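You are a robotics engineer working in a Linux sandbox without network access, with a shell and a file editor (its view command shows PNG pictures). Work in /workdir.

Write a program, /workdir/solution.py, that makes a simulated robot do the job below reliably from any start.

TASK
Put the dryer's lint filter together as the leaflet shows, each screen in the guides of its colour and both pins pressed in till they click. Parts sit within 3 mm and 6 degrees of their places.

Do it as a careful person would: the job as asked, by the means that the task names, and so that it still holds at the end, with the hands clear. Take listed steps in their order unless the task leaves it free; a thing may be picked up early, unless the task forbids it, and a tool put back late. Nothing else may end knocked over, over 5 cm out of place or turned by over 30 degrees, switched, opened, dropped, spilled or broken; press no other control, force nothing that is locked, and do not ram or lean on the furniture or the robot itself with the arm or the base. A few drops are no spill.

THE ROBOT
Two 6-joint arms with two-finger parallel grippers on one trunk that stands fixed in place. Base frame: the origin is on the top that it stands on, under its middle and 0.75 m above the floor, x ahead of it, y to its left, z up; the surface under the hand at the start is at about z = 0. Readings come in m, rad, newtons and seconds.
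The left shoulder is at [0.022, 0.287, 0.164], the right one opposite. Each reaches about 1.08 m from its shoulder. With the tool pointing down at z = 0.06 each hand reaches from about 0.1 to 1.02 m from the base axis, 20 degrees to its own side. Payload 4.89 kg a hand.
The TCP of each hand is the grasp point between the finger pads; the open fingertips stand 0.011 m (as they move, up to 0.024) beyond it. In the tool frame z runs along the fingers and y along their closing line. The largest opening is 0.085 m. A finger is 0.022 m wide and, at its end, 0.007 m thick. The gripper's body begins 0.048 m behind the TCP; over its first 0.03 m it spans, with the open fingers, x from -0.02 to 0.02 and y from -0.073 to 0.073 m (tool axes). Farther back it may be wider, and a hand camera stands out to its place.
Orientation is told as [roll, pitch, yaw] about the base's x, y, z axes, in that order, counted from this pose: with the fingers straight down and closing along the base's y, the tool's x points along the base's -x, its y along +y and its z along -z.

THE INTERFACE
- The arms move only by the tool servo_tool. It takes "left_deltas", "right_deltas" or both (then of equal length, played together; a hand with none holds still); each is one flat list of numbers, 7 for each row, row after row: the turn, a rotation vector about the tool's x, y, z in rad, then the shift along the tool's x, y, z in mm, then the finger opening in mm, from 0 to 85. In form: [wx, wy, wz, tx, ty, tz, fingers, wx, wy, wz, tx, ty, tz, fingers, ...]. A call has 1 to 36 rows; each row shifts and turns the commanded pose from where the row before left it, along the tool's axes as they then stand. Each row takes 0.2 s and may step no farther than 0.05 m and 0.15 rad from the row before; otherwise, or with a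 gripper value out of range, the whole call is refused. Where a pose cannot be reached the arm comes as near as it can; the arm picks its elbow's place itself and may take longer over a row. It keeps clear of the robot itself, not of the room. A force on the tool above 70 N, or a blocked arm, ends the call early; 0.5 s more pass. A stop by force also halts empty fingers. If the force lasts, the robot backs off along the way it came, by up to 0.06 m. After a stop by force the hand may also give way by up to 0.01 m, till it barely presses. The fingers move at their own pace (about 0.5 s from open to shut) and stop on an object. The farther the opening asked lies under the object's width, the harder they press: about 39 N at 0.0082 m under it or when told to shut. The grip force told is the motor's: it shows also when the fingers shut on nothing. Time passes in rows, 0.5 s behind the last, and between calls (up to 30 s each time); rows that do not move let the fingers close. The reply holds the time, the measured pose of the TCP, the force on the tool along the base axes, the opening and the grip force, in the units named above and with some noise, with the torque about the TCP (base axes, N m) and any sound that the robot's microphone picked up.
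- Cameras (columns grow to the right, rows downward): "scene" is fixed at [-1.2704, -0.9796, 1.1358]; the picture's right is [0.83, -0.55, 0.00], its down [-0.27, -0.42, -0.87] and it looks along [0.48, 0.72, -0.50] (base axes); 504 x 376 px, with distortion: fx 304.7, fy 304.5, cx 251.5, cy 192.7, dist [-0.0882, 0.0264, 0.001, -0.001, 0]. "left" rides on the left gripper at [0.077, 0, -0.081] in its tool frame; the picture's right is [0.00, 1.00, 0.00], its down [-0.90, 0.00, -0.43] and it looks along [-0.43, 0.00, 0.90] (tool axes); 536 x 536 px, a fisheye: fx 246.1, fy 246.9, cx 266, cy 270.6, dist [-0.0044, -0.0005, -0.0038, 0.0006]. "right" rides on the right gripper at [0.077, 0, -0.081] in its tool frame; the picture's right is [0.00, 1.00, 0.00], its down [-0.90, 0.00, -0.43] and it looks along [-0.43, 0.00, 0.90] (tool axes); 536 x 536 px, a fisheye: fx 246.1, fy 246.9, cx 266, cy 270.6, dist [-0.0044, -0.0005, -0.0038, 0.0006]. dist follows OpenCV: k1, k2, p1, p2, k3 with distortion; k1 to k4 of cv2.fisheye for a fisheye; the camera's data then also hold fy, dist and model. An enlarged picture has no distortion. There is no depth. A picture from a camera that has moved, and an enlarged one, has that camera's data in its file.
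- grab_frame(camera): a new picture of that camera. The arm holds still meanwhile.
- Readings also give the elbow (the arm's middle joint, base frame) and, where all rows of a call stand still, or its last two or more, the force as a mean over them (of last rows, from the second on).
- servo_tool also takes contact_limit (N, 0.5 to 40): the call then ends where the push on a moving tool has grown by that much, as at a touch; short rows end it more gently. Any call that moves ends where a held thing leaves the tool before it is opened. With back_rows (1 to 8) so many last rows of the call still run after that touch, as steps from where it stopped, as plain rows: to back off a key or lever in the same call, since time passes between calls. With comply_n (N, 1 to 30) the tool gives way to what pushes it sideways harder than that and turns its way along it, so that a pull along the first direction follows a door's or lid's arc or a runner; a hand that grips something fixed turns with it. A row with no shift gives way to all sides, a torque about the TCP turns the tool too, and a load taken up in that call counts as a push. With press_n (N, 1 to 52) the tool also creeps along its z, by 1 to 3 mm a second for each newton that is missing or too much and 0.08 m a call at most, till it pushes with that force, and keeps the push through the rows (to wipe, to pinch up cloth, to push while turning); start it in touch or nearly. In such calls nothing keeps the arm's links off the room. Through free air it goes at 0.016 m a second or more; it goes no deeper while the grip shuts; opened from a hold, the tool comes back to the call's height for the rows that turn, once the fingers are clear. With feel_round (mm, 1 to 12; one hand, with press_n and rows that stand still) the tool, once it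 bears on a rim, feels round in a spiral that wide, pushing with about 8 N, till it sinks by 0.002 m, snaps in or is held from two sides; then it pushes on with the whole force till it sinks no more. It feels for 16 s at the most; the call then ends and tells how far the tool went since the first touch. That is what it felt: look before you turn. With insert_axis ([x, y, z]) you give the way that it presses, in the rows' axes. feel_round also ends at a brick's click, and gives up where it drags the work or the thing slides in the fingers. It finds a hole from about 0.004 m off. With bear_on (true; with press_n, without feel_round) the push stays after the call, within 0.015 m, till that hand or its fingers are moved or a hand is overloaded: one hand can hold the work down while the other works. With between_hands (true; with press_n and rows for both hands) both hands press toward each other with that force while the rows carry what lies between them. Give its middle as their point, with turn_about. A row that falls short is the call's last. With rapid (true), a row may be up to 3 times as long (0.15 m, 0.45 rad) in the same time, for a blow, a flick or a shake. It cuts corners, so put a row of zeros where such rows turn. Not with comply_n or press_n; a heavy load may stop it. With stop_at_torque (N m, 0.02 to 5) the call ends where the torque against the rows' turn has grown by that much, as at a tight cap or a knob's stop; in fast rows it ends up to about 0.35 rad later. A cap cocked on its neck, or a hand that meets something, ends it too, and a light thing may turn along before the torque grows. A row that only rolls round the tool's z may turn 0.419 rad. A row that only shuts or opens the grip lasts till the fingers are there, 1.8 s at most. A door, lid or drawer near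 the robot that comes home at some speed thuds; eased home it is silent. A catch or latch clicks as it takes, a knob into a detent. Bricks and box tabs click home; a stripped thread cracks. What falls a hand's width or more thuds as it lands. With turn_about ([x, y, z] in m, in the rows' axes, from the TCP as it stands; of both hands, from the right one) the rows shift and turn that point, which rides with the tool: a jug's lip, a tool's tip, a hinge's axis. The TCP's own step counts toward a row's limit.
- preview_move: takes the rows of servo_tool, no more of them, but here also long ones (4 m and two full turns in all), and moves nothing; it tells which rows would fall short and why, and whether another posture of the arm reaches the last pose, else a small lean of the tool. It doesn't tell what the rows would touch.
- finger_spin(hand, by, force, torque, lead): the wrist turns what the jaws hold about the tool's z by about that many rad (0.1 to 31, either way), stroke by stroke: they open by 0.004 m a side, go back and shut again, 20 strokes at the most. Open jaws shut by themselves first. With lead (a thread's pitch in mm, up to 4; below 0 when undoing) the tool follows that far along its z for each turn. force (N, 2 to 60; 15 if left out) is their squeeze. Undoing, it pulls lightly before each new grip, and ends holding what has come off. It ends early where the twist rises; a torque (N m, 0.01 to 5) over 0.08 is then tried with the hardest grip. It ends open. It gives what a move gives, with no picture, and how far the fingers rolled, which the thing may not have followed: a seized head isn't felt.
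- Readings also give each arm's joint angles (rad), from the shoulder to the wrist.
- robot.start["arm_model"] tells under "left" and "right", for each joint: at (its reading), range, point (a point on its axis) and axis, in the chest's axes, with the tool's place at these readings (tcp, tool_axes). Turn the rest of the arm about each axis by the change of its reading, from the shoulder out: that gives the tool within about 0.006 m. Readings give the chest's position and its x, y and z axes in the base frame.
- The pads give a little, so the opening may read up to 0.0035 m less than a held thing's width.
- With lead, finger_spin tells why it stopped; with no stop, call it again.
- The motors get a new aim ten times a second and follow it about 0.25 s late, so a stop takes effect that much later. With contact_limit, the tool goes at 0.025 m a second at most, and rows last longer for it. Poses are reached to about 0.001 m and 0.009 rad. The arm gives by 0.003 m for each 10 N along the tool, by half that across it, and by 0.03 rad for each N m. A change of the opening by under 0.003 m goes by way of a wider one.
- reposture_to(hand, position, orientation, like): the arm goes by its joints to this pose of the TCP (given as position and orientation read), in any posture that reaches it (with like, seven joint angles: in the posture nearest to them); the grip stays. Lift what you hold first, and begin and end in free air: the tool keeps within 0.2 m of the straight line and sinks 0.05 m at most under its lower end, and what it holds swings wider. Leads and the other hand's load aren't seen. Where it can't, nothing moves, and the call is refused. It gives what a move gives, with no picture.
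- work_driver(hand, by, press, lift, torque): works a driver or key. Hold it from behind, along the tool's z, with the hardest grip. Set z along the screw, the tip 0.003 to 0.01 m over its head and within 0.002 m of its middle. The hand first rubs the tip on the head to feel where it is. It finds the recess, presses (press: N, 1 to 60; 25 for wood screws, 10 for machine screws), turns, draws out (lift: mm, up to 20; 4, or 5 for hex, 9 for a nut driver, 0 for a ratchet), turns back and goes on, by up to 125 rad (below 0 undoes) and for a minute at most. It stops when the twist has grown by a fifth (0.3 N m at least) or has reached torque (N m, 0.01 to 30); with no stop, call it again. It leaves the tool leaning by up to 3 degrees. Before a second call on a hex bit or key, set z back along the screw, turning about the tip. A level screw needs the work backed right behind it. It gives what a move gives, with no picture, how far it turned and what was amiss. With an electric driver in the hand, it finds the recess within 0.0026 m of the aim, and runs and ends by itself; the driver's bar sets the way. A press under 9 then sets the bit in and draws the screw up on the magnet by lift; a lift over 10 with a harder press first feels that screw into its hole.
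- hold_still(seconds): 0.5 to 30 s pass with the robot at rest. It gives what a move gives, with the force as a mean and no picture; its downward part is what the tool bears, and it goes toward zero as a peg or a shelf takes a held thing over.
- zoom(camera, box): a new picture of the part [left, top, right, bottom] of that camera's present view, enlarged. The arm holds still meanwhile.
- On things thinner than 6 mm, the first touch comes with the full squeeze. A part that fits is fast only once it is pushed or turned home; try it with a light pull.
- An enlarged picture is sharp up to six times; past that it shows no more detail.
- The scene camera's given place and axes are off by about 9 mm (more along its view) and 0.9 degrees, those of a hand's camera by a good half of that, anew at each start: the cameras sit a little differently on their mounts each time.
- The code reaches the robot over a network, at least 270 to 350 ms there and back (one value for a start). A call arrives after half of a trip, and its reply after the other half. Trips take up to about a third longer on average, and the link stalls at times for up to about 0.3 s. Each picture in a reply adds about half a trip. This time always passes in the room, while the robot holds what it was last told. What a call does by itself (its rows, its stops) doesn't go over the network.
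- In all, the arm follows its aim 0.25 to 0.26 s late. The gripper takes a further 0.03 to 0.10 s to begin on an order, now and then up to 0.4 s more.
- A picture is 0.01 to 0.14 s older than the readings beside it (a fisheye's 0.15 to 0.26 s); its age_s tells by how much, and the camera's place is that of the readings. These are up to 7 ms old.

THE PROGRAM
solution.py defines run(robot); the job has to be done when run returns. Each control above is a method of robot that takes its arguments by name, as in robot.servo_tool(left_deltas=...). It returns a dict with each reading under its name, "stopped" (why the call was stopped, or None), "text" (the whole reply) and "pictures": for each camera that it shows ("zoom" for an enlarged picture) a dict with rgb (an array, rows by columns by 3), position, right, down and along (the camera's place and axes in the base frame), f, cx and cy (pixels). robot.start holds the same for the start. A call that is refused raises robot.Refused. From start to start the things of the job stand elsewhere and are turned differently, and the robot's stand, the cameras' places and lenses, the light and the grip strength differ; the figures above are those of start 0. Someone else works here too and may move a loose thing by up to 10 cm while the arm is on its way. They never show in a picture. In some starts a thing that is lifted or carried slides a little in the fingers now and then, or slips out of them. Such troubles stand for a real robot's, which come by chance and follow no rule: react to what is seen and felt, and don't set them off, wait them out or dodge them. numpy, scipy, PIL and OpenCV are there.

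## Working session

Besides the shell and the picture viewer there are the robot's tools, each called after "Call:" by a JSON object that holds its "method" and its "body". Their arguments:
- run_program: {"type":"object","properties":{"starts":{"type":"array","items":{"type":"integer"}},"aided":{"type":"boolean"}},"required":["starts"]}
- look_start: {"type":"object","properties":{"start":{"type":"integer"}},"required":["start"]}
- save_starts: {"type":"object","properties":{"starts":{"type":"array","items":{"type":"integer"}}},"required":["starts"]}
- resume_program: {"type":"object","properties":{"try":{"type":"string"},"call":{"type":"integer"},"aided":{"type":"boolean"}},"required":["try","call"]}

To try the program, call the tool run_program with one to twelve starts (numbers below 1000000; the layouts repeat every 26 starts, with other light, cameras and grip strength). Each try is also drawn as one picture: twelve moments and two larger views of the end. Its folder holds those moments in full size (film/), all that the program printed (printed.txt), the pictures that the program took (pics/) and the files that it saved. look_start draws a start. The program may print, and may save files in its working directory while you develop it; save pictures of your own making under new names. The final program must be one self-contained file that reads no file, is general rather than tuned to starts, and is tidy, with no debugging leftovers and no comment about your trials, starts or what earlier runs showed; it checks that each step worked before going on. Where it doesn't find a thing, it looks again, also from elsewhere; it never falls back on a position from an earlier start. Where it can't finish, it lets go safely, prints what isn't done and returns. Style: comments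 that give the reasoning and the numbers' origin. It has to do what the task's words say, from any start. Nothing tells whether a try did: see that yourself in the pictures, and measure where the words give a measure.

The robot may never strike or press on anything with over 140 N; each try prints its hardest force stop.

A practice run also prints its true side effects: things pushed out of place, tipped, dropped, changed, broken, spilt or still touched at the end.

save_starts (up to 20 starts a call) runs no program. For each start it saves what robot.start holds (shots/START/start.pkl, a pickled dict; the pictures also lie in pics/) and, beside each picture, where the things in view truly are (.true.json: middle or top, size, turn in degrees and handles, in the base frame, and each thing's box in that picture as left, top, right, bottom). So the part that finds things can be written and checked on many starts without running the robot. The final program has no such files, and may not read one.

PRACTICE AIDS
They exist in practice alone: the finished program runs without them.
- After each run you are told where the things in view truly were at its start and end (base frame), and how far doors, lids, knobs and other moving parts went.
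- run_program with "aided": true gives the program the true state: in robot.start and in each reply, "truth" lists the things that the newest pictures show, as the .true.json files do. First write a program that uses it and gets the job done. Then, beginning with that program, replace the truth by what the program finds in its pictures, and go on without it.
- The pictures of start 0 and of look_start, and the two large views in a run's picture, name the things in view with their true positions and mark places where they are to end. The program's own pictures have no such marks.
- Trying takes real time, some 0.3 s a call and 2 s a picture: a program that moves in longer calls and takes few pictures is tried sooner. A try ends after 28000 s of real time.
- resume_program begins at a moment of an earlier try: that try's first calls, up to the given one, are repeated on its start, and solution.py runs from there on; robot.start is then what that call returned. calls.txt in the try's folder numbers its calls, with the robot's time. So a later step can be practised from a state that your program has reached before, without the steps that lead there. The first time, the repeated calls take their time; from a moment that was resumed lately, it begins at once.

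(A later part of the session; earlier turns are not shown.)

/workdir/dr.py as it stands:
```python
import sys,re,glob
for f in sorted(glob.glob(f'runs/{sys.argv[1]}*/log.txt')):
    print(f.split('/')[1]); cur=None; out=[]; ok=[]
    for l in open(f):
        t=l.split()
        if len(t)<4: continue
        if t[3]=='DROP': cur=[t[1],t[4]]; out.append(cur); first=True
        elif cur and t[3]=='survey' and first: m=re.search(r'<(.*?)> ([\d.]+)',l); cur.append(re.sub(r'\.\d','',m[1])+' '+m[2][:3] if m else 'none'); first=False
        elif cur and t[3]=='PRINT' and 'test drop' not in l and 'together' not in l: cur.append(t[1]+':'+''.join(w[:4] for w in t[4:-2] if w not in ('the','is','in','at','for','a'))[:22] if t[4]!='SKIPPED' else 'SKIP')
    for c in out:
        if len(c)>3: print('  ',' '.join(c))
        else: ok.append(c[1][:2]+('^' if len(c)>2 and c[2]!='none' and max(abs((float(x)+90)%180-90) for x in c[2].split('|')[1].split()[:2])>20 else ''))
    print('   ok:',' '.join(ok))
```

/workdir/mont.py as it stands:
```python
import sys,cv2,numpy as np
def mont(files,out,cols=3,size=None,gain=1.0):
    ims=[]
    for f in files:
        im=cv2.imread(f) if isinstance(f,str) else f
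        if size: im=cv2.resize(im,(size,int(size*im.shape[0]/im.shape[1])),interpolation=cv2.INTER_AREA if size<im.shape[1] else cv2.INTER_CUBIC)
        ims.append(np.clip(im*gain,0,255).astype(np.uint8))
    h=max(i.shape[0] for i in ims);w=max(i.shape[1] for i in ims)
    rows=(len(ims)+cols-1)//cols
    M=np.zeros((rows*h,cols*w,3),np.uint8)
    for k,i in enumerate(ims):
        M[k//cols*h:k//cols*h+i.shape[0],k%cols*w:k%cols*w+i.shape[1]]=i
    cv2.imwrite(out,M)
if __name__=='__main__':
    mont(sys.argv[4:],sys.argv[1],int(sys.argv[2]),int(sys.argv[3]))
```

Call:
{"method": "run_program", "body": {"starts": [53,54,56,57,60,62,63,66]}}

```text
start 53: the program ran to its end; ended at 2366 s after 1642 calls; force stops 0; side effects: none; picture: runs/024_start53/film.png
truly, at the start (base frame, m): filter housing middle [0.319, 0.026, 0.026], turned -112.0 degrees; orange mesh screen middle [0.387, 0.202, 0.039], turned -90.0 degrees; green mesh screen middle [0.388, 0.312, 0.039], turned -90.0 degrees; purple mesh screen middle [0.387, 0.257, 0.039], turned -90.0 degrees; filter foam block middle [0.077, 0.161, 0.03], turned 37.0 degrees; filter foam block middle [0.182, 0.058, 0.03], turned -162.0 degrees; seal frame middle [0.25, -0.245, 0.023], turned -91.0 degrees; filter cover middle [0.38, -0.246, 0.032], turned -91.0 degrees; locking pin middle [0.181, 0.312, 0.02], turned -141.0 degrees; locking pin middle [0.277, 0.189, 0.028], turned 37.0 degrees; lint filter leaflet middle [0.56, 0.018, 0.133], turned -90.0 degrees; cream trolley middle [0.488, 0.525, 0.382], turned -90.0 degrees; lint filter parts board middle [0.332, 0.258, 0.017], turned -90.0 degrees; trolley castor middle [0.307, 0.433, 0.028], turned to 0.0 degrees (shut 0.0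, open 360.0); trolley wheel middle [0.302, 0.433, 0.015], turned to 0.0 degrees (shut 0.0, open 360.0); lint filter fittings board middle [0.314, -0.245, 0.01], turned -91.0 degrees
truly, at the end (base frame, m): filter housing middle [0.317, 0.025, 0.026], turned -111.0 degrees; orange mesh screen middle [0.338, 0.081, 0.038], turned -111.0 degrees; green mesh screen middle [0.317, 0.025, 0.038], turned -111.0 degrees; purple mesh screen middle [0.296, -0.032, 0.038], turned -110.0 degrees; filter foam block middle [0.306, -0.004, 0.037], turned -111.0 degrees; filter foam block middle [0.327, 0.052, 0.037], turned 69.0 degrees; seal frame middle [0.251, -0.146, 0.031], turned -112.0 degrees; filter cover middle [0.317, 0.026, 0.074], turned 69.0 degrees; locking pin middle [0.28, -0.074, 0.056], turned -138.0 degrees; locking pin middle [0.355, 0.124, 0.049], turned 152.0 degrees; lint filter fittings board middle [0.314, -0.245, 0.01], turned -91.0 degrees; lint filter leaflet middle [0.56, 0.018, 0.133], turned -90.0 degrees; top white drawer unit drawer middle [0.169, -0.17, -0.111], slid to 0.0 (shut 0.0, open 0.475); lint filter parts board middle [0.332, 0.258, 0.017], turned -90.0 degrees
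truly, parts that move: trolley castor turns from 0 (shut) to 360 (open) degrees: 0 at the start, 0 to 0 on the way, 0 at the end; trolley wheel turns from 0 (shut) to 360 (open) degrees: 0 at the start, 0 to 0 on the way, 0 at the end; top white drawer unit drawer slides from 0 (shut) to 475 (open) mm: 0 at the start, 0 to 0 on the way, 0 at the end; second white drawer unit drawer slides from 0 (shut) to 475 (open) mm: 0 at the start, 0 to 0 on the way, 0 at the end; right white cupboard door turns from 0 (shut) to 108 (open) degrees: 0 at the start, 0 to 0 on the way, 0 at the end; trolley wheel turns from 0 (shut) to 360 (open) degrees: 0 at the start, 0 to 0 on the way, 0 at the end; trolley wheel turns from 0 (shut) to 360 (open) degrees: 0 at the start, 0 to 0 on the way, 0 at the end; trolley castor turns from 0 (shut) to 360 (open) degrees: 0 at the start, 0 to 0 on the way, 0 at the end
the hand didn't arrive (test drop); looking again
no way to take the seal frame; looking again
SKIPPED seal frame
the hand didn't arrive (test drop); looking again
the cover doesn't go in; looking again
the cover isn't where it was; looking again
the cover doesn't sit in its place; looking again
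the cover slipped out of the fingers; looking again
the cover doesn't sit in its place; looking again
SKIPPED cover
the pin was laid down for a better grasp; looking again
the fingers missed the pin; looking again
the pin isn't where it was; looking again
the pin was laid down for a better grasp; looking again
the pin doesn't sit in its place; looking again
the pin can't be brought to its place; looking again
the pin doesn't sit in its place; looking again
SKIPPED pin
the filter is together

start 54: the program ran to its end; ended at 1903 s after 1751 calls; force stops 0; side effects: none; picture: runs/024_start54/film.png
truly, at the start (base frame, m): filter housing middle [0.227, -0.019, 0.026], turned 167.0 degrees; orange mesh screen middle [0.365, 0.198, 0.039], turned -90.0 degrees; green mesh screen middle [0.365, 0.308, 0.039], turned -90.0 degrees; purple mesh screen middle [0.365, 0.253, 0.039], turned -90.0 degrees; filter foam block middle [0.226, 0.121, 0.03], turned 40.0 degrees; filter foam block middle [0.089, 0.278, 0.03], turned -84.0 degrees; seal frame middle [0.246, -0.259, 0.023], turned -95.0 degrees; filter cover middle [0.376, -0.269, 0.032], turned -95.0 degrees; locking pin middle [0.351, 0.126, 0.02], turned 26.0 degrees; locking pin middle [0.16, 0.215, 0.02], turned -17.0 degrees; lint filter leaflet middle [0.561, 0.007, 0.133], turned -90.0 degrees; lint filter parts board middle [0.31, 0.253, 0.017], turned -90.0 degrees; lint filter fittings board middle [0.31, -0.264, 0.01], turned -95.0 degrees; cream trolley middle [0.488, 0.525, 0.382], turned -90.0 degrees; trolley castor middle [0.307, 0.433, 0.028], turned to 0.0 degrees (shut 0.0, open 360.0); trolley wheel middle [0.302, 0.433, 0.015], turned to 0.0 degrees (shut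 0.0, open 360.0)
truly, at the end (base frame, m): filter housing middle [0.226, -0.018, 0.026], turned 167.0 degrees; orange mesh screen middle [0.285, -0.031, 0.038], turned 167.0 degrees; green mesh screen middle [0.226, -0.018, 0.038], turned 167.0 degrees; purple mesh screen middle [0.168, -0.005, 0.038], turned 167.0 degrees; filter foam block middle [0.255, -0.024, 0.037], turned 167.0 degrees; filter foam block middle [0.196, -0.01, 0.037], turned -14.0 degrees; seal frame middle [0.226, -0.017, 0.043], turned -13.0 degrees; filter cover middle [0.226, -0.018, 0.07], turned 167.0 degrees; locking pin middle [0.329, -0.043, 0.048], turned -23.0 degrees; locking pin middle [0.123, 0.006, 0.048], turned -149.0 degrees; lint filter parts board middle [0.31, 0.253, 0.017], turned -90.0 degrees; top white drawer unit drawer middle [0.169, -0.17, -0.111], slid to 0.0 (shut 0.0, open 0.475); lint filter fittings board middle [0.31, -0.264, 0.01], turned -95.0 degrees; lint filter leaflet middle [0.561, 0.007, 0.133], turned -90.0 degrees
truly, parts that move: trolley castor turns from 0 (shut) to 360 (open) degrees: 0 at the start, 0 to 0 on the way, 0 at the end; trolley wheel turns from 0 (shut) to 360 (open) degrees: 0 at the start, 0 to 0 on the way, 0 at the end; top white drawer unit drawer slides from 0 (shut) to 475 (open) mm: 0 at the start, 0 to 0 on the way, 0 at the end; second white drawer unit drawer slides from 0 (shut) to 475 (open) mm: 0 at the start, 0 to 0 on the way, 0 at the end; trolley castor turns from 0 (shut) to 360 (open) degrees: 0 at the start, 0 to 0 on the way, 0 at the end; trolley wheel turns from 0 (shut) to 360 (open) degrees: 0 at the start, 0 to 0 on the way, 0 at the end; trolley castor turns from 0 (shut) to 360 (open) degrees: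 0 at the start, 0 to 0 on the way, 0 at the end; trolley wheel turns from 0 (shut) to 360 (open) degrees: 0 at the start, 0 to 0 on the way, 0 at the end
the hand didn't arrive (test drop); looking again
the green screen slipped out of the fingers; looking again
the green screen doesn't go in; looking again
the hand didn't arrive (test drop); looking again
something is in the way at the pin; looking again
the pin was laid down for a better grasp; looking again
the filter is together

start 56: the program ran to its end; ended at 3079 s after 2104 calls; force stops 0; side effects: none; picture: runs/024_start56/film.png
truly, at the start (base frame, m): filter housing middle [0.272, -0.004, 0.026], turned -7.0 degrees; orange mesh screen middle [0.365, 0.198, 0.039], turned -90.0 degrees; green mesh screen middle [0.365, 0.308, 0.039], turned -90.0 degrees; purple mesh screen middle [0.365, 0.253, 0.039], turned -90.0 degrees; filter foam block middle [0.319, 0.148, 0.03], turned 82.0 degrees; filter foam block middle [0.05, 0.15, 0.03], turned 156.0 degrees; seal frame middle [0.249, -0.253, 0.023], turned -89.0 degrees; filter cover middle [0.379, -0.251, 0.032], turned -89.0 degrees; locking pin middle [0.21, 0.153, 0.02], turned -156.0 degrees; locking pin middle [0.398, 0.121, 0.02], turned -172.0 degrees; lint filter leaflet middle [0.56, 0.018, 0.133], turned -90.0 degrees; lint filter parts board middle [0.31, 0.253, 0.017], turned -90.0 degrees; trolley castor middle [0.307, 0.433, 0.028], turned to 0.0 degrees (shut 0.0, open 360.0); trolley wheel middle [0.302, 0.433, 0.015], turned to 0.0 degrees (shut 0.0, open 360.0); cream trolley middle [0.488, 0.525, 0.382], turned -90.0 degrees; lint filter fittings board middle [0.313, -0.252, 0.01], turned -89.0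 degrees
truly, at the end (base frame, m): filter housing middle [0.27, -0.003, 0.026], turned -8.0 degrees; orange mesh screen middle [0.21, 0.006, 0.038], turned 172.0 degrees; green mesh screen middle [0.269, -0.002, 0.038], turned -8.0 degrees; purple mesh screen middle [0.33, -0.011, 0.038], turned 172.0 degrees; filter foam block middle [0.241, 0.003, 0.037], turned 172.0 degrees; filter foam block middle [0.299, -0.006, 0.037], turned 172.0 degrees; seal frame middle [0.248, -0.151, 0.029], turned -70.0 degrees; filter cover middle [0.362, -0.212, 0.039], turned -93.0 degrees; locking pin middle [0.052, 0.148, 0.01], turned 121.0 degrees; locking pin middle [0.398, 0.121, 0.02], turned -172.0 degrees; lint filter leaflet middle [0.56, 0.018, 0.133], turned -90.0 degrees; lint filter parts board middle [0.31, 0.254, 0.017], turned -90.0 degrees; toy panda middle [0.69, 0.285, 0.05], turned -90.0 degrees; trolley castor middle [0.307, 0.433, 0.028], turned to 0.0 degrees (shut 0.0, open 360.0); trolley wheel middle [0.302, 0.433, 0.015], turned to 0.0 degrees (shut 0.0, open 360.0); green toy stand middle [0.684, 0.285, 0.009], turned -87.0 degrees
truly, parts that move: trolley castor turns from 0 (shut) to 360 (open) degrees: 0 at the start, 0 to 0 on the way, 0 at the end; trolley wheel turns from 0 (shut) to 360 (open) degrees: 0 at the start, 0 to 0 on the way, 0 at the end; top white drawer unit drawer slides from 0 (shut) to 475 (open) mm: 0 at the start, 0 to 0 on the way, 0 at the end; second white drawer unit drawer slides from 0 (shut) to 475 (open) mm: 0 at the start, 0 to 0 on the way, 0 at the end; right white cupboard door turns from 0 (shut) to 108 (open) degrees: 0 at the start, 0 to 0 on the way, 0 at the end; trolley castor turns from 0 (shut) to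 360 (open) degrees: 0 at the start, 0 to 0 on the way, 0 at the end; trolley wheel turns from 0 (shut) to 360 (open) degrees: 0 at the start, 0 to 0 on the way, 0 at the end; trolley castor turns from 0 (shut) to 360 (open) degrees: 0 at the start, 0 to 0 on the way, 0 at the end
the hand didn't arrive (test drop); looking again
no way to take the seal frame; looking again
SKIPPED seal frame
the hand didn't arrive (test drop); looking again
the cover wasn't found; looking again
the cover doesn't go in; looking again
SKIPPED cover
the pin was laid down for a better grasp; looking again
the housing wasn't found; looking again
the pin was laid down for a better grasp; looking again
the housing wasn't found; looking again
the pin can't be brought to its place; looking again
SKIPPED pin
the housing wasn't found; looking again
SKIPPED pin
the filter is together

start 57: the program ran to its end; ended at 1660 s after 1267 calls; force stops 0; side effects: none; picture: runs/024_start57/film.png
truly, at the start (base frame, m): filter housing middle [0.22, 0.013, 0.026], turned 49.0 degrees; orange mesh screen middle [0.378, 0.199, 0.039], turned -91.0 degrees; green mesh screen middle [0.38, 0.309, 0.039], turned -91.0 degrees; purple mesh screen middle [0.379, 0.254, 0.039], turned -91.0 degrees; filter foam block middle [0.265, 0.321, 0.038], turned -91.0 degrees; filter foam block middle [0.025, 0.188, 0.03], turned -2.0 degrees; seal frame middle [0.251, -0.273, 0.023], turned -89.0 degrees; filter cover middle [0.381, -0.272, 0.032], turned -89.0 degrees; locking pin middle [0.362, 0.344, 0.02], turned -159.0 degrees; locking pin middle [0.223, 0.273, 0.03], turned -39.0 degrees; lint filter leaflet middle [0.563, 0.011, 0.133], turned -88.0 degrees; lint filter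 parts board middle [0.324, 0.255, 0.017], turned -91.0 degrees; cream trolley middle [0.488, 0.525, 0.382], turned -90.0 degrees; trolley castor middle [0.307, 0.433, 0.028], turned to 0.0 degrees (shut 0.0, open 360.0); trolley wheel middle [0.302, 0.433, 0.015], turned to 0.0 degrees (shut 0.0, open 360.0); toy panda middle [0.69, 0.285, 0.05], turned -90.0 degrees
truly, at the end (base frame, m): filter housing middle [0.221, 0.012, 0.026], turned 49.0 degrees; orange mesh screen middle [0.182, -0.034, 0.038], turned -131.0 degrees; green mesh screen middle [0.222, 0.011, 0.038], turned 49.0 degrees; purple mesh screen middle [0.26, 0.058, 0.038], turned -131.0 degrees; filter foam block middle [0.241, 0.034, 0.037], turned -131.0 degrees; filter foam block middle [0.202, -0.012, 0.037], turned -131.0 degrees; seal frame middle [0.221, 0.012, 0.043], turned 49.0 degrees; filter cover middle [0.221, 0.012, 0.07], turned 49.0 degrees; locking pin middle [0.291, 0.092, 0.048], turned -155.0 degrees; locking pin middle [0.152, -0.068, 0.048], turned -154.0 degrees; lint filter parts board middle [0.324, 0.256, 0.017], turned -91.0 degrees; lint filter leaflet middle [0.563, 0.011, 0.133], turned -88.0 degrees; trolley castor middle [0.307, 0.433, 0.028], turned to 0.0 degrees (shut 0.0, open 360.0); trolley wheel middle [0.302, 0.433, 0.015], turned to 0.0 degrees (shut 0.0, open 360.0); lint filter fittings board middle [0.315, -0.273, 0.01], turned -89.0 degrees; top white drawer unit drawer middle [0.169, -0.17, -0.111], slid to 0.0 (shut 0.0, open 0.475)
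truly, parts that move: trolley castor turns from 0 (shut) to 360 (open) degrees: 0 at the start, 0 to 0 on the way, 0 at the end; trolley wheel turns from 0 (shut) to 360 (open) degrees: 0 at the start, 0 to 0 on the way, 0 at the end; top white drawer unit drawer slides from 0 (shut) to 475 (open) mm: 0 at the start, 0 to 0 on the way, 0 at the end; second white drawer unit drawer slides from 0 (shut) to 475 (open) mm: 0 at the start, 0 to 0 on the way, 0 at the end; right white cupboard door turns from 0 (shut) to 108 (open) degrees: 0 at the start, 0 to 0 on the way, 0 at the end; trolley castor turns from 0 (shut) to 360 (open) degrees: 0 at the start, 0 to 0 on the way, 0 at the end; trolley wheel turns from 0 (shut) to 360 (open) degrees: 0 at the start, 0 to 0 on the way, 0 at the end; trolley castor turns from 0 (shut) to 360 (open) degrees: 0 at the start, 0 to 0 on the way, 0 at the end
the hand didn't arrive (test drop); looking again
the foam block was laid down for a better grasp; looking again
the hand didn't arrive (test drop); looking again
the green screen was laid down for a better grasp; looking again
the hand didn't arrive (test drop); looking again
no way to take the seal frame; looking again
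the seal frame isn't where it was; looking again
no way to take the seal frame; looking again
the hand didn't arrive (test drop); looking again
the pin was laid down for a better grasp; looking again
the pin isn't where it was; looking again
the pin was laid down for a better grasp; looking again
the filter is together

start 60: the program ran to its end; ended at 3117 s after 1905 calls; force stops 0; side effects: none; picture: runs/024_start60/film.png
truly, at the start (base frame, m): filter housing middle [0.183, 0.017, 0.026], turned 115.0 degrees; orange mesh screen middle [0.361, 0.216, 0.039], turned -94.0 degrees; green mesh screen middle [0.368, 0.326, 0.039], turned -94.0 degrees; purple mesh screen middle [0.364, 0.271, 0.039], turned -94.0 degrees; filter foam block middle [0.388, 0.132, 0.03], turned 111.0 degrees; filter foam block middle [0.206, 0.226, 0.038], turned -83.0 degrees; seal frame middle [0.258, -0.271, 0.023], turned -89.0 degrees; filter cover middle [0.388, -0.269, 0.032], turned -89.0 degrees; locking pin middle [0.401, -0.006, 0.02], turned -95.0 degrees; locking pin middle [0.14, 0.283, 0.02], turned 14.0 degrees; lint filter leaflet middle [0.56, 0.018, 0.133], turned -90.0 degrees; lint filter parts board middle [0.309, 0.275, 0.017], turned -94.0 degrees; cream trolley middle [0.488, 0.525, 0.382], turned -90.0 degrees; trolley castor middle [0.307, 0.433, 0.028], turned to 0.0 degrees (shut 0.0, open 360.0); trolley wheel middle [0.302, 0.433, 0.015], turned to 0.0 degrees (shut 0.0, open 360.0); lint filter fittings board middle [0.322, -0.27, 0.01], turned -89.0 degrees
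truly, at the end (base frame, m): filter housing middle [0.184, 0.018, 0.026], turned 115.0 degrees; orange mesh screen middle [0.208, -0.037, 0.038], turned 115.0 degrees; green mesh screen middle [0.362, 0.287, 0.023], turned -93.0 degrees; purple mesh screen middle [0.159, 0.072, 0.038], turned -65.0 degrees; filter foam block middle [0.171, 0.045, 0.037], turned -65.0 degrees; filter foam block middle [0.196, -0.009, 0.037], turned -65.0 degrees; seal frame middle [0.184, 0.017, 0.043], turned -65.0 degrees; filter cover middle [0.277, -0.077, 0.05], turned -117.0 degrees; locking pin middle [0.4, -0.008, 0.01], turned -149.0 degrees; locking pin middle [0.139, 0.114, 0.044], turned -22.0 degrees; lint filter leaflet middle [0.56, 0.018, 0.133], turned -90.0 degrees; lint filter fittings board middle [0.322, -0.27, 0.01], turned -89.0 degrees; lint filter parts board middle [0.307, 0.274, 0.017], turned -93.0 degrees; top white drawer unit drawer middle [0.169, -0.17, -0.111], slid to 0.0 (shut 0.0, open 0.475); toy panda middle [0.69, 0.285, 0.05], turned -90.0 degrees
truly, parts that move: trolley castor turns from 0 (shut) to 360 (open) degrees: 0 at the start, 0 to 0 on the way, 0 at the end; trolley wheel turns from 0 (shut) to 360 (open) degrees: 0 at the start, 0 to 0 on the way, 0 at the end; top white drawer unit drawer slides from 0 (shut) to 475 (open) mm: 0 at the start, 0 to 0 on the way, 0 at the end; second white drawer unit drawer slides from 0 (shut) to 475 (open) mm: 0 at the start, 0 to 0 on the way, 0 at the end; trolley castor turns from 0 (shut) to 360 (open) degrees: 0 at the start, 0 to 0 on the way, 0 at the end; trolley wheel turns from 0 (shut) to 360 (open) degrees: 0 at the start, 0 to 0 on the way, 0 at the end; trolley castor turns from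 0 (shut) to 360 (open) degrees: 0 at the start, 0 to 0 on the way, 0 at the end; trolley wheel turns from 0 (shut) to 360 (open) degrees: 0 at the start, 0 to 0 on the way, 0 at the end
the hand didn't arrive (test drop); looking again
no way to take the green screen; looking again
the green screen isn't where it was; looking again
no way to take the green screen; looking again
SKIPPED green screen
the hand didn't arrive (test drop); looking again
the fingers missed the purple screen; looking again
the hand didn't arrive (test drop); looking again
the cover wasn't found; looking again
SKIPPED cover
the hand didn't arrive (test drop); looking again
the pin can't be brought to its place; looking again
the pin was laid down for a better grasp; looking again
the pin can't be brought to its place; looking again
SKIPPED pin
the pin doesn't sit in its place; looking again
no way to take the pin; looking again
the pin was laid down for a better grasp; looking again
the pin doesn't go in; looking again
the pin was laid down for a better grasp; looking again
SKIPPED pin
the filter is together

start 62: the program ran to its end; ended at 1405 s after 799 calls; force stops 0; side effects: none; picture: runs/024_start62/film.png
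truly, at the start (base frame, m): filter housing middle [0.264, 0.001, 0.026], turned 38.0 degrees; orange mesh screen middle [0.38, 0.179, 0.039], turned -88.0 degrees; green mesh screen middle [0.376, 0.289, 0.039], turned -88.0 degrees; purple mesh screen middle [0.378, 0.234, 0.039], turned -88.0 degrees; filter foam block middle [0.12, 0.155, 0.03], turned 82.0 degrees; filter foam block middle [0.149, 0.228, 0.03], turned 125.0 degrees; seal frame middle [0.261, -0.254, 0.023], turned -90.0 degrees; filter cover middle [0.391, -0.254, 0.032], turned -90.0 degrees; locking pin middle [0.436, 0.031, 0.02], turned 102.0 degrees; locking pin middle [0.467, 0.258, 0.02], turned 51.0 degrees; lint filter leaflet middle [0.56, 0.018, 0.133], turned -90.0 degrees; lint filter parts board middle [0.323, 0.232, 0.017], turned -88.0 degrees; cream trolley middle [0.488, 0.525, 0.382], turned -90.0 degrees; trolley castor middle [0.307, 0.433, 0.028], turned to 0.0 degrees (shut 0.0, open 360.0); lint filter fittings board middle [0.325, -0.254, 0.01], turned -90.0 degrees; trolley wheel middle [0.302, 0.433, 0.015], turned to 0.0 degrees (shut 0.0, open 360.0)
truly, at the end (base frame, m): filter housing middle [0.264, 0.001, 0.026], turned 38.0 degrees; orange mesh screen middle [0.216, -0.036, 0.038], turned -142.0 degrees; green mesh screen middle [0.264, 0.0, 0.038], turned -142.0 degrees; purple mesh screen middle [0.311, 0.038, 0.038], turned -142.0 degrees; filter foam block middle [0.24, -0.018, 0.037], turned -142.0 degrees; filter foam block middle [0.287, 0.02, 0.037], turned -141.0 degrees; seal frame middle [0.264, 0.001, 0.043], turned 38.0 degrees; filter cover middle [0.264, 0.001, 0.07], turned -142.0 degrees; locking pin middle [0.18, -0.065, 0.048],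 turned 161.0 degrees; locking pin middle [0.347, 0.066, 0.048], turned 111.0 degrees; lint filter leaflet middle [0.56, 0.018, 0.133], turned -90.0 degrees; lint filter parts board middle [0.323, 0.232, 0.017], turned -88.0 degrees; lint filter fittings board middle [0.325, -0.254, 0.01], turned -90.0 degrees; trolley castor middle [0.307, 0.433, 0.028], turned to 0.0 degrees (shut 0.0, open 360.0); top white drawer unit drawer middle [0.169, -0.17, -0.111], slid to 0.0 (shut 0.0, open 0.475); trolley wheel middle [0.302, 0.433, 0.015], turned to 0.0 degrees (shut 0.0, open 360.0)
truly, parts that move: trolley castor turns from 0 (shut) to 360 (open) degrees: 0 at the start, 0 to 0 on the way, 0 at the end; trolley wheel turns from 0 (shut) to 360 (open) degrees: 0 at the start, 0 to 0 on the way, 0 at the end; top white drawer unit drawer slides from 0 (shut) to 475 (open) mm: 0 at the start, 0 to 0 on the way, 0 at the end; second white drawer unit drawer slides from 0 (shut) to 475 (open) mm: 0 at the start, 0 to 0 on the way, 0 at the end; trolley castor turns from 0 (shut) to 360 (open) degrees: 0 at the start, 0 to 0 on the way, 0 at the end; trolley castor turns from 0 (shut) to 360 (open) degrees: 0 at the start, 0 to 0 on the way, 0 at the end; trolley wheel turns from 0 (shut) to 360 (open) degrees: 0 at the start, 0 to 0 on the way, 0 at the end; trolley wheel turns from 0 (shut) to 360 (open) degrees: 0 at the start, 0 to 0 on the way, 0 at the end
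the hand didn't arrive (test drop); looking again
the cover wasn't found; looking again
the hand didn't arrive (test drop); looking again
the filter is together

start 63: the program ran to its end; ended at 1359 s after 884 calls; force stops 0; side effects: none; picture: runs/024_start63/film.png
truly, at the start (base frame, m): filter housing middle [0.282, 0.011, 0.026], turned -92.0 degrees; orange mesh screen middle [0.373, 0.209, 0.039], turned -97.0 degrees; green mesh screen middle [0.387, 0.318, 0.039], turned -97.0 degrees; purple mesh screen middle [0.38, 0.263, 0.039], turned -97.0 degrees; filter foam block middle [0.383, 0.132, 0.03], turned -16.0 degrees; filter foam block middle [0.276, 0.243, 0.038], turned 34.0 degrees; seal frame middle [0.261, -0.254, 0.023], turned -90.0 degrees; filter cover middle [0.391, -0.254, 0.032], turned -90.0 degrees; locking pin middle [0.185, -0.009, 0.02], turned 164.0 degrees; locking pin middle [0.149, 0.285, 0.02], turned -108.0 degrees; lint filter leaflet middle [0.56, 0.018, 0.133], turned -90.0 degrees; lint filter parts board middle [0.325, 0.27, 0.017], turned -97.0 degrees; cream trolley middle [0.488, 0.525, 0.382], turned -90.0 degrees; trolley castor middle [0.307, 0.433, 0.028], turned to 0.0 degrees (shut 0.0, open 360.0); lint filter fittings board middle [0.325, -0.254, 0.01], turned -90.0 degrees; trolley wheel middle [0.302, 0.433, 0.015], turned to 0.0 degrees (shut 0.0, open 360.0)
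truly, at the end (base frame, m): filter housing middle [0.286, 0.012, 0.026], turned -94.0 degrees; orange mesh screen middle [0.29, 0.072, 0.038], turned 86.0 degrees; green mesh screen middle [0.286, 0.012, 0.038], turned 86.0 degrees; purple mesh screen middle [0.282, -0.048, 0.038], turned -94.0 degrees; filter foam block middle [0.287, 0.043, 0.037], turned 86.0 degrees; filter foam block middle [0.284, -0.017, 0.037], turned -94.0 degrees; seal frame middle [0.286, 0.011, 0.043], turned 86.0 degrees; filter cover middle [0.286, 0.012, 0.07], turned 86.0 degrees; locking pin middle [0.293, 0.118, 0.048], turned 147.0 degrees; locking pin middle [0.279, -0.094, 0.048], turned 148.0 degrees; lint filter fittings board middle [0.325, -0.254, 0.01], turned -90.0 degrees; lint filter leaflet middle [0.56, 0.018, 0.133], turned -90.0 degrees; top white drawer unit drawer middle [0.169, -0.17, -0.111], slid to 0.0 (shut 0.0, open 0.475); lint filter parts board middle [0.326, 0.272, 0.017], turned -98.0 degrees
truly, parts that move: trolley castor turns from 0 (shut) to 360 (open) degrees: 0 at the start, 0 to 0 on the way, 0 at the end; trolley wheel turns from 0 (shut) to 360 (open) degrees: 0 at the start, 0 to 0 on the way, 0 at the end; top white drawer unit drawer slides from 0 (shut) to 475 (open) mm: 0 at the start, 0 to 0 on the way, 0 at the end; second white drawer unit drawer slides from 0 (shut) to 475 (open) mm: 0 at the start, 0 to 0 on the way, 0 at the end; trolley castor turns from 0 (shut) to 360 (open) degrees: 0 at the start, 0 to 0 on the way, 0 at the end; trolley wheel turns from 0 (shut) to 360 (open) degrees: 0 at the start, 0 to 0 on the way, 0 at the end; trolley castor turns from 0 (shut) to 360 (open) degrees: 0 at the start, 0 to 0 on the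 way, 0 at the end; trolley wheel turns from 0 (shut) to 360 (open) degrees: 0 at the start, 0 to 0 on the way, 0 at the end
the hand didn't arrive (test drop); looking again
no way to take the purple screen; looking again
something is in the way at the purple screen; looking again
no way to take the purple screen; looking again
the hand didn't arrive (test drop); looking again
the pin was laid down for a better grasp; looking again
the pin isn't where it was; looking again
the filter is together

start 66: the program ran to its end; ended at 1278 s after 925 calls; force stops 0; side effects: none; picture: runs/024_start66/film.png
truly, at the start (base frame, m): filter housing middle [0.279, 0.024, 0.026], turned 136.0 degrees; orange mesh screen middle [0.365, 0.198, 0.039], turned -90.0 degrees; green mesh screen middle [0.365, 0.308, 0.039], turned -90.0 degrees; purple mesh screen middle [0.365, 0.253, 0.039], turned -90.0 degrees; filter foam block middle [0.08, 0.184, 0.03], turned -175.0 degrees; filter foam block middle [0.25, 0.197, 0.038], turned -90.0 degrees; seal frame middle [0.251, -0.27, 0.023], turned -92.0 degrees; filter cover middle [0.38, -0.275, 0.032], turned -92.0 degrees; locking pin middle [0.248, 0.286, 0.028], turned -10.0 degrees; locking pin middle [0.407, 0.343, 0.02], turned 30.0 degrees; lint filter leaflet middle [0.56, 0.018, 0.133], turned -90.0 degrees; lint filter parts board middle [0.31, 0.253, 0.017], turned -90.0 degrees; trolley castor middle [0.307, 0.433, 0.028], turned to 0.0 degrees (shut 0.0, open 360.0); trolley wheel middle [0.302, 0.433, 0.015], turned to 0.0 degrees (shut 0.0, open 360.0); cream trolley middle [0.488, 0.525, 0.382], turned -90.0 degrees; trolley castor middle [0.307, 0.617, 0.028], turned to 0.0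 degrees (shut 0.0, open 360.0)
truly, at the end (base frame, m): filter housing middle [0.278, 0.023, 0.026], turned 136.0 degrees; orange mesh screen middle [0.322, -0.018, 0.038], turned -44.0 degrees; green mesh screen middle [0.278, 0.023, 0.038], turned -44.0 degrees; purple mesh screen middle [0.235, 0.066, 0.038], turned -44.0 degrees; filter foam block middle [0.256, 0.044, 0.037], turned 136.0 degrees; filter foam block middle [0.3, 0.001, 0.037], turned -45.0 degrees; seal frame middle [0.279, 0.023, 0.043], turned -44.0 degrees; filter cover middle [0.278, 0.023, 0.07], turned -44.0 degrees; locking pin middle [0.354, -0.051, 0.048], turned -122.0 degrees; locking pin middle [0.202, 0.097, 0.048], turned -92.0 degrees; lint filter parts board middle [0.31, 0.254, 0.017], turned -90.0 degrees; lint filter leaflet middle [0.56, 0.018, 0.133], turned -90.0 degrees; top white drawer unit drawer middle [0.169, -0.17, -0.111], slid to 0.0 (shut 0.0, open 0.475); trolley castor middle [0.318, 0.444, 0.028], turned to 34.2 degrees (shut 0.0, open 360.0); trolley wheel middle [0.314, 0.442, 0.015], turned to -51.8 degrees (shut 0.0, open 360.0); lint filter fittings board middle [0.314, -0.272, 0.01], turned -92.0 degrees
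truly, parts that move: trolley castor turns from 0 (shut) to 360 (open) degrees: 0 at the start, 0 to 0 on the way, 0 at the end; trolley wheel turns from 0 (shut) to 360 (open) degrees: 0 at the start, -51.8 to 0 on the way, -51.8 at the end; trolley castor turns from 0 (shut) to 360 (open) degrees: 0 at the start, 0 to 0 on the way, 0 at the end; top white drawer unit drawer slides from 0 (shut) to 475 (open) mm: 0 at the start, 0 to 0 on the way, 0 at the end; trolley castor turns from 0 (shut) to 360 (open) degrees: 0 at the start, 0 to 34.2 on the way, 34.2 at the end; trolley wheel turns from 0 (shut) to 360 (open) degrees: 0 at the start, 0 to 0 on the way, 0 at the end; trolley wheel turns from 0 (shut) to 360 (open) degrees: 0 at the start, 0 to 0 on the way, 0 at the end; second white drawer unit drawer slides from 0 (shut) to 475 (open) mm: 0 at the start, 0 to 0 on the way, 0 at the end
the hand didn't arrive (test drop); looking again
the foam block was laid down for a better grasp; looking again
the hand didn't arrive (test drop); looking again
something is in the way at the green screen; looking again
the hand didn't arrive (test drop); looking again
something is in the way at the purple screen; looking again
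the hand didn't arrive (test drop); looking again
the filter is together
```

```bash
cd /workdir && python3 dr.py 024 | cut -c1-260; python3 audit.py runs/024_start66 | cut -c1-200; cat show.py lib.py | head -70
```

```text
024_start53
   v66 seal 248 -138 30|0 -12 65 0.8 v71:nowaytotakesealfram v76:nowaytotakesealfram v81:nowaytotakesealfram v86:nowaytotakesealfram v91:nowaytotakesealfram SKIP
   v93 cover 372 -243 7|-0 -0 89 0.8 v107:covedoesgoin; v109:coveisn'wheritwas; v118:covedoessititsplac v120:coveslipoutoffing v132:covedoessititsplac SKIP
   v134 pin v134:pinwaslaiddownbettgras v138:fingmisspin; v140:pinisn'wheritwas; 183 210 12|-87 0 -114 0.9 v147:pinwaslaiddownbettgras v185:pindoessititsplac v198:pindoessititsplac v212:pincan'bebroutoitsplac v232:pincan'bebroutoitsplac v246:pincan'bebroutoits
   ok: fo gr^ pu^
024_start54
   v44 green 252 113 -0|-0 88 104 0.9 v51:greescreslipoutoffing v68:greescredoesgoin;
   v115 pin 159 215 17|-0 -1 160 0.9 v120:somewaypin; v122:pinwaslaiddownbettgras
   ok: fo^ pu^ se co
024_start56
   v70 seal 248 -133 44|-15 -11 110 0.8 v75:nowaytotakesealfram v80:nowaytotakesealfram v85:nowaytotakesealfram v90:nowaytotakesealfram v95:nowaytotakesealfram SKIP
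   v97 cover none v106:covewasnfoun v115:covewasnfoun v124:covewasnfoun v141:covedoesgoin; v152:covedoesgoin; SKIP
   v154 pin v154:pinwaslaiddownbettgras v174:houswasnfoun v190:houswasnfoun v194:pinwaslaiddownbettgras v214:houswasnfoun v216:pincan'bebroutoitsplac SKIP v232:houswasnfoun v248:houswasnfoun v264:houswasnfoun v280:houswasnfoun v296:houswasnfoun v312:houswasnfo
   ok: fo gr pu^
024_start57
   v22 foam 257 321 16|-12 -87 -83 0.7 v30:foamblocwaslaiddownbet
   v48 green 319 304 8|162 84 68 0.7 v55:greescrewaslaiddownbet
   v90 seal 223 -29 1|-22 -9 48 0.6 v95:nowaytotakesealfram v100:nowaytotakesealfram v105:sealframisn'wheritwas; v110:nowaytotakesealfram
   v138 pin v138:pinwaslaiddownbettgras v140:pinisn'wheritwas; 178 285 10|179 -87 158 0.9 v145:pinwaslaiddownbettgras
   ok: pu^ co
024_start60
   v42 green none v50:nowaytotakegreescre v61:greescreisn'wheritwas; v69:nowaytotakegreescre v80:nowaytotakegreescre v90:nowaytotakegreescre SKIP
   v92 purple 270 188 9|178 73 84 0.9 v97:fingmisspurpscre
   v120 cover none v129:covewasnfoun v138:covewasnfoun v147:covewasnfoun v156:covewasnfoun v165:covewasnfoun SKIP
   v167 pin 309 98 11|168 87 -80 0.9 v208:pincan'bebroutoitsplac v246:pincan'bebroutoitsplac v248:pinwaslaiddownbettgras v286:pincan'bebroutoitsplac v324:pincan'bebroutoitsplac SKIP v332:pindoessititsplac v332:nowaytotakepin; v337:pinwaslaiddownbettgras v351:p
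   ok: fo se
024_start62
   v83 cover none v92:covewasnfoun v101:covewasnfoun v110:covewasnfoun
   ok: fo gr^ pu^ se pi
024_start63
   v53 purple 240 149 3|46 -88 -117 0.9 v62:nowaytotakepurpscre v71:nowaytotakepurpscre v80:somewaypurpscre v82:nowaytotakepurpscre
   v119 pin v119:pinwaslaiddownbettgras v121:pinisn'wheritwas; 112 140 10|-90 -0 -142 0.9
   ok: fo gr^ se co^
024_start66
   v22 foam 293 171 18|158 89 99 0.9 v30:foamblocwaslaiddownbet
   v48 green 324 290 21|-82 76 11 0.6 v53:somewaygreescre
   v63 purple 295 171 8|-14 88 59 0.9 v70:somewaypurpscre
   ok: se co pi
024_start66 leaflet 39 load t957 [ 0.38 -0.27  0.08] | trolley -30 hand t556 [0.32 0.31 0.04] | trunk -11 wrist t151 [0.11 0.16 0.12]
import sys
from lib import *
a=sys.argv[1:];plain='-p' in a;a=[x for x in a if x!='-p']
# usage: run:1,2,3 run2:4 ... [scale] [cols]
specs=[x for x in a if ':' in x];rest=[x for x in a if ':' not in x]
scale=float(rest[0]) if rest else 1.0;ims=[]
for sp in specs:
    run,ids=sp.split(':');D=views(run)
    for i in map(int,ids.split(',')):
        v=V(D[i]);im=cv2.resize((255*(v.rgb[...,::-1]/255)**.7).astype('u1'),None,fx=scale,fy=scale,interpolation=cv2.INTER_CUBIC)
        for n,(T,q,oth,_) in ({} if plain else v.d['fits']).items():
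            m=match_edges(v,SH[n],T,.8e-3,[(SH[a],b) for a,b in oth])
            if not len(m[0]): continue
            for p,a in zip((v.project(m[0])+.5)*scale-.5,edge_equations(m,T[:3,3],.8e-3)[2]): cv2.circle(im,tuple(int(x*16) for x in p),16,(0,255,0) if a else (0,255,255),-1,cv2.LINE_AA,4)
        cv2.putText(im,run[4:]+':'+str(i),(4,20),0,.6,(0,255,255),2);ims.append(im)
mont(ims,'/workdir/v/a.png',int(rest[1]) if len(rest)>1 else min(3,len(ims)))
import pickle,glob
for f in ('a_geom','b_parts','c_view'): exec(open(f'/workdir/src/{f}.py').read())
np.set_printoptions(precision=4,suppress=True,linewidth=200)
from mont import mont
def load(f,mount=np.eye(4)):
    r=pickle.load(open(f,'rb')); v=View(list(r['pictures'].values())[0],mount,r['read']['right_opening']); v.r=r; return v
def draw(v,items,scale=1.5,others=(),reach=0.8e-3):
    im=cv2.resize((255*(v.rgb[...,::-1]/255)**.7).astype('u1'),None,fx=scale,fy=scale,interpolation=cv2.INTER_CUBIC)
    for sh,T in items:
        m=match_edges(v,sh,T,reach,others)
        if not len(m[0]): continue
        ag=edge_equations(m,T[:3,3],reach)[2]
        for p,a in zip((v.project(m[0])+.5)*scale-.5,ag): cv2.circle(im,tuple(int(x*16) for x in p),20,(0,255,0) if a else (0,0,255),-1,cv2.LINE_AA,4)
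    return im
def bundle(groups,build,dims,free,mount=np.eye(4),reaches=(2,1.5,1,.8,.8,.6),fitmount=True,planar=True,verbose=True):
    """groups: list of [views,pose]; fits poses, mount and the named dims"""
    dims=dict(dims)
    for reach in np.array(reaches)*MM:
        sh=build(**dims); alt=[build(**{**dims,k:dims[k]+1e-4}) for k in free]
        n=6+6*len(groups)+len(free); A=[];b=[];ags=[]
        from scipy.spatial import cKDTree
        tree=cKDTree(sh.edges[:,:3])
        for gi,(views,T) in enumerate(groups):
            for v in views:
                if fitmount: v.mount=mount
                m=match_edges(v,sh,T,reach)
                if not len(m[0]): continue
                rows,side,ag=edge_equations(m,T[:3,3],reach); J=np.zeros((len(side),n))
                J[:,6+6*gi:12+6*gi]=rows
                rc,_,_=edge_equations(m,v.eye,reach); Rt=v.told[:3,:3]
                J[:,:3]=-rc[:,:3]@Rt; J[:,3:6]=-rc[:,3:]@Rt
                idx=tree.query(carry(inv(T),m[0]))[1]
                for k,a in enumerate(alt):
                    if len(a.edges)!=len(sh.edges): continue
                    J[:,6+6*len(groups)+k]=np.sum(rows[:,:3]*((a.edges[idx,:3]-sh.edges[idx,:3])/1e-4@T[:3,:3].T),1)
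                A.append(J);b.append(side);ags.append(ag.mean())
        P=np.ones(n)*1.; pb=np.zeros(n)
        if not fitmount: P[:6]=1e9
        if planar:
            for gi in range(len(groups)): P[6+6*gi+(2 if planar==1 else 3):6+6*gi+5]=1e9
        x=np.linalg.lstsq(np.vstack(A+[np.diag(P)]),np.concatenate(b+[pb]),rcond=1e-14)[0]
        mount=nudged(mount,x[:6])
        for gi,g in enumerate(groups): g[1]=nudged(g[1],x[6+6*gi:12+6*gi])
        for k,name in enumerate(free): dims[name]+=x[6+6*len(groups)+k]
    if fitmount:
        for g in groups:
            for v in g[0]: v.mount=mount
    if verbose: print('agree',np.round(ags,2),'rms',np.sqrt(np.mean(np.concatenate(b)**2)),'mount',gap(np.eye(4),mount),{k:round(float(dims[k]),2) for k in free})
    return mount,dims
import inspect,time
from scipy.spatial import cKDTree
def defaults(f): return {k:p.default for k,p in inspect.signature(f).parameters.items() if k!='colour'}
def multi(groups,models,mounts,free,reaches,tilt=False,verbose=True,fitmount=True):
    """groups: dicts start,model,views,pose(None: tool). models: name->(build,dims). free: list of (model,dim)"""
```

```bash
cd /workdir && python3 show.py 024_start53:71 024_start56:75 024_start57:95 024_start60:121 024_start62:85 024_start60:50 0.8 3; for a in 53:'v7[01] ' 56:'v7[45] ' 57:'v9[45] \|v10[05] \|v11[05] ' 60:'v4[3-9] \|v50 \|v6[19] '; do echo $a; grep "${a#*:}" runs/024_start${a%%:*}/log.txt | grep -v 'preview\|board' | cut -c1-190; done
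```

```text
53:v7[01]
646.0 v71 c410 inspect seal frame <249.7 -138.6 30.6|0.5 -12.7 65.2> 0.895 0.926
646.0 v71 c410 plan inf None
646.0 v71 c410 PRINT no way to take the seal frame; looking again
56:v7[45]
719.2 v75 c467 inspect seal frame <250.4 -133.9 45.6|-13.5 -10.8 110.6> 0.793 0.825
719.2 v75 c467 plan inf None
719.2 v75 c467 PRINT no way to take the seal frame; looking again
57:v9[45] \|v10[05] \|v11[05]
940.9 v95 c705 inspect seal frame <227.3 -28.9 -3.1|-29.3 -9.2 48.2> 0.559 0.682
940.9 v95 c705 plan inf None
940.9 v95 c705 PRINT no way to take the seal frame; looking again
988.7 v100 c726 inspect seal frame <231.0 -14.7 25.3|3.1 -10.1 48.6> 0.515 0.65
988.7 v100 c726 plan inf None
988.7 v100 c726 PRINT no way to take the seal frame; looking again
1026.8 v105 c747 inspect seal frame <213.1 -30.6 35.7|10.9 -11.2 49.2> 0.374 0.383
1026.8 v105 c747 PRINT the seal frame isn't where it was; looking again
1073.5 v110 c768 inspect seal frame <226.0 -28.7 -1.3|-26.4 -9.2 48.2> 0.581 0.704
1073.5 v110 c768 plan inf None
1073.5 v110 c768 PRINT no way to take the seal frame; looking again
1122.6 v115 c788 inspect seal frame <224.1 -38.3 47.7|37.1 -9.0 48.3> 0.781 0.898
1122.6 v115 c792 plan 3.71 (0.007 <173.2 -114.1 50.1|168.8 -36.6 145.0> None)
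1137.4 v115 c798 gripped 0.0074 [-0.81 0.52 -0.35 -1.29 -1.70 0.35]
60:v4[3-9] \|v50 \|v6[19]
381.2 v45 c252 survey green screen ()
381.2 v45 c252 survey purple screen ((<362.5 267.9 41.1|1.4 -6.0 86.5> 0.679) (<704.0 404.4 34.1|-60.2 51.7 -115.1> 0.467))
381.2 v45 c252 survey seal frame ((<257.8 -272.0 21.5|0.3 -0.2 91.0> 0.744))
381.2 v45 c252 survey cover ((<387.9 -269.6 6.4|-0.8 0.2 91.3> 0.97))
381.2 v45 c252 survey pin ((<400.6 -6.2 18.0|1.7 -0.8 -38.6> 0.989) (<137.4 284.6 19.1|4.7 6.2 -20.4> 0.98))
381.2 v45 c252 survey pin ((<137.4 284.6 19.1|4.7 6.2 -20.4> 0.98))
409.1 v48 c261 survey green screen ((<361.5 292.9 32.7|1.6 -49.3 87.0> 0.655) (<695.8 284.2 2.9|-157.5 -86.7 158.5> 0.526))
409.1 v48 c271 plan 6.37 (0.078 <361.8 285.5 60.1|179.0 4.3 -91.9> None)
425.8 v50 c277 inspect green screen <367.5 292.9 36.7|-82.0 38.0 -94.1> 0.699 0.906
425.8 v50 c277 plan inf None
425.8 v50 c277 PRINT no way to take the green screen; looking again
505.0 v61 c314 inspect green screen <373.8 299.7 29.1|63.1 -53.0 86.6> 0.508 0.433
505.0 v61 c314 PRINT the green screen isn't where it was; looking again
571.3 v69 c347 inspect green screen <360.1 295.9 33.2|-87.6 -38.0 86.7> 0.634 0.916
571.3 v69 c347 plan inf None
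571.3 v69 c347 PRINT no way to take the green screen; looking again
```

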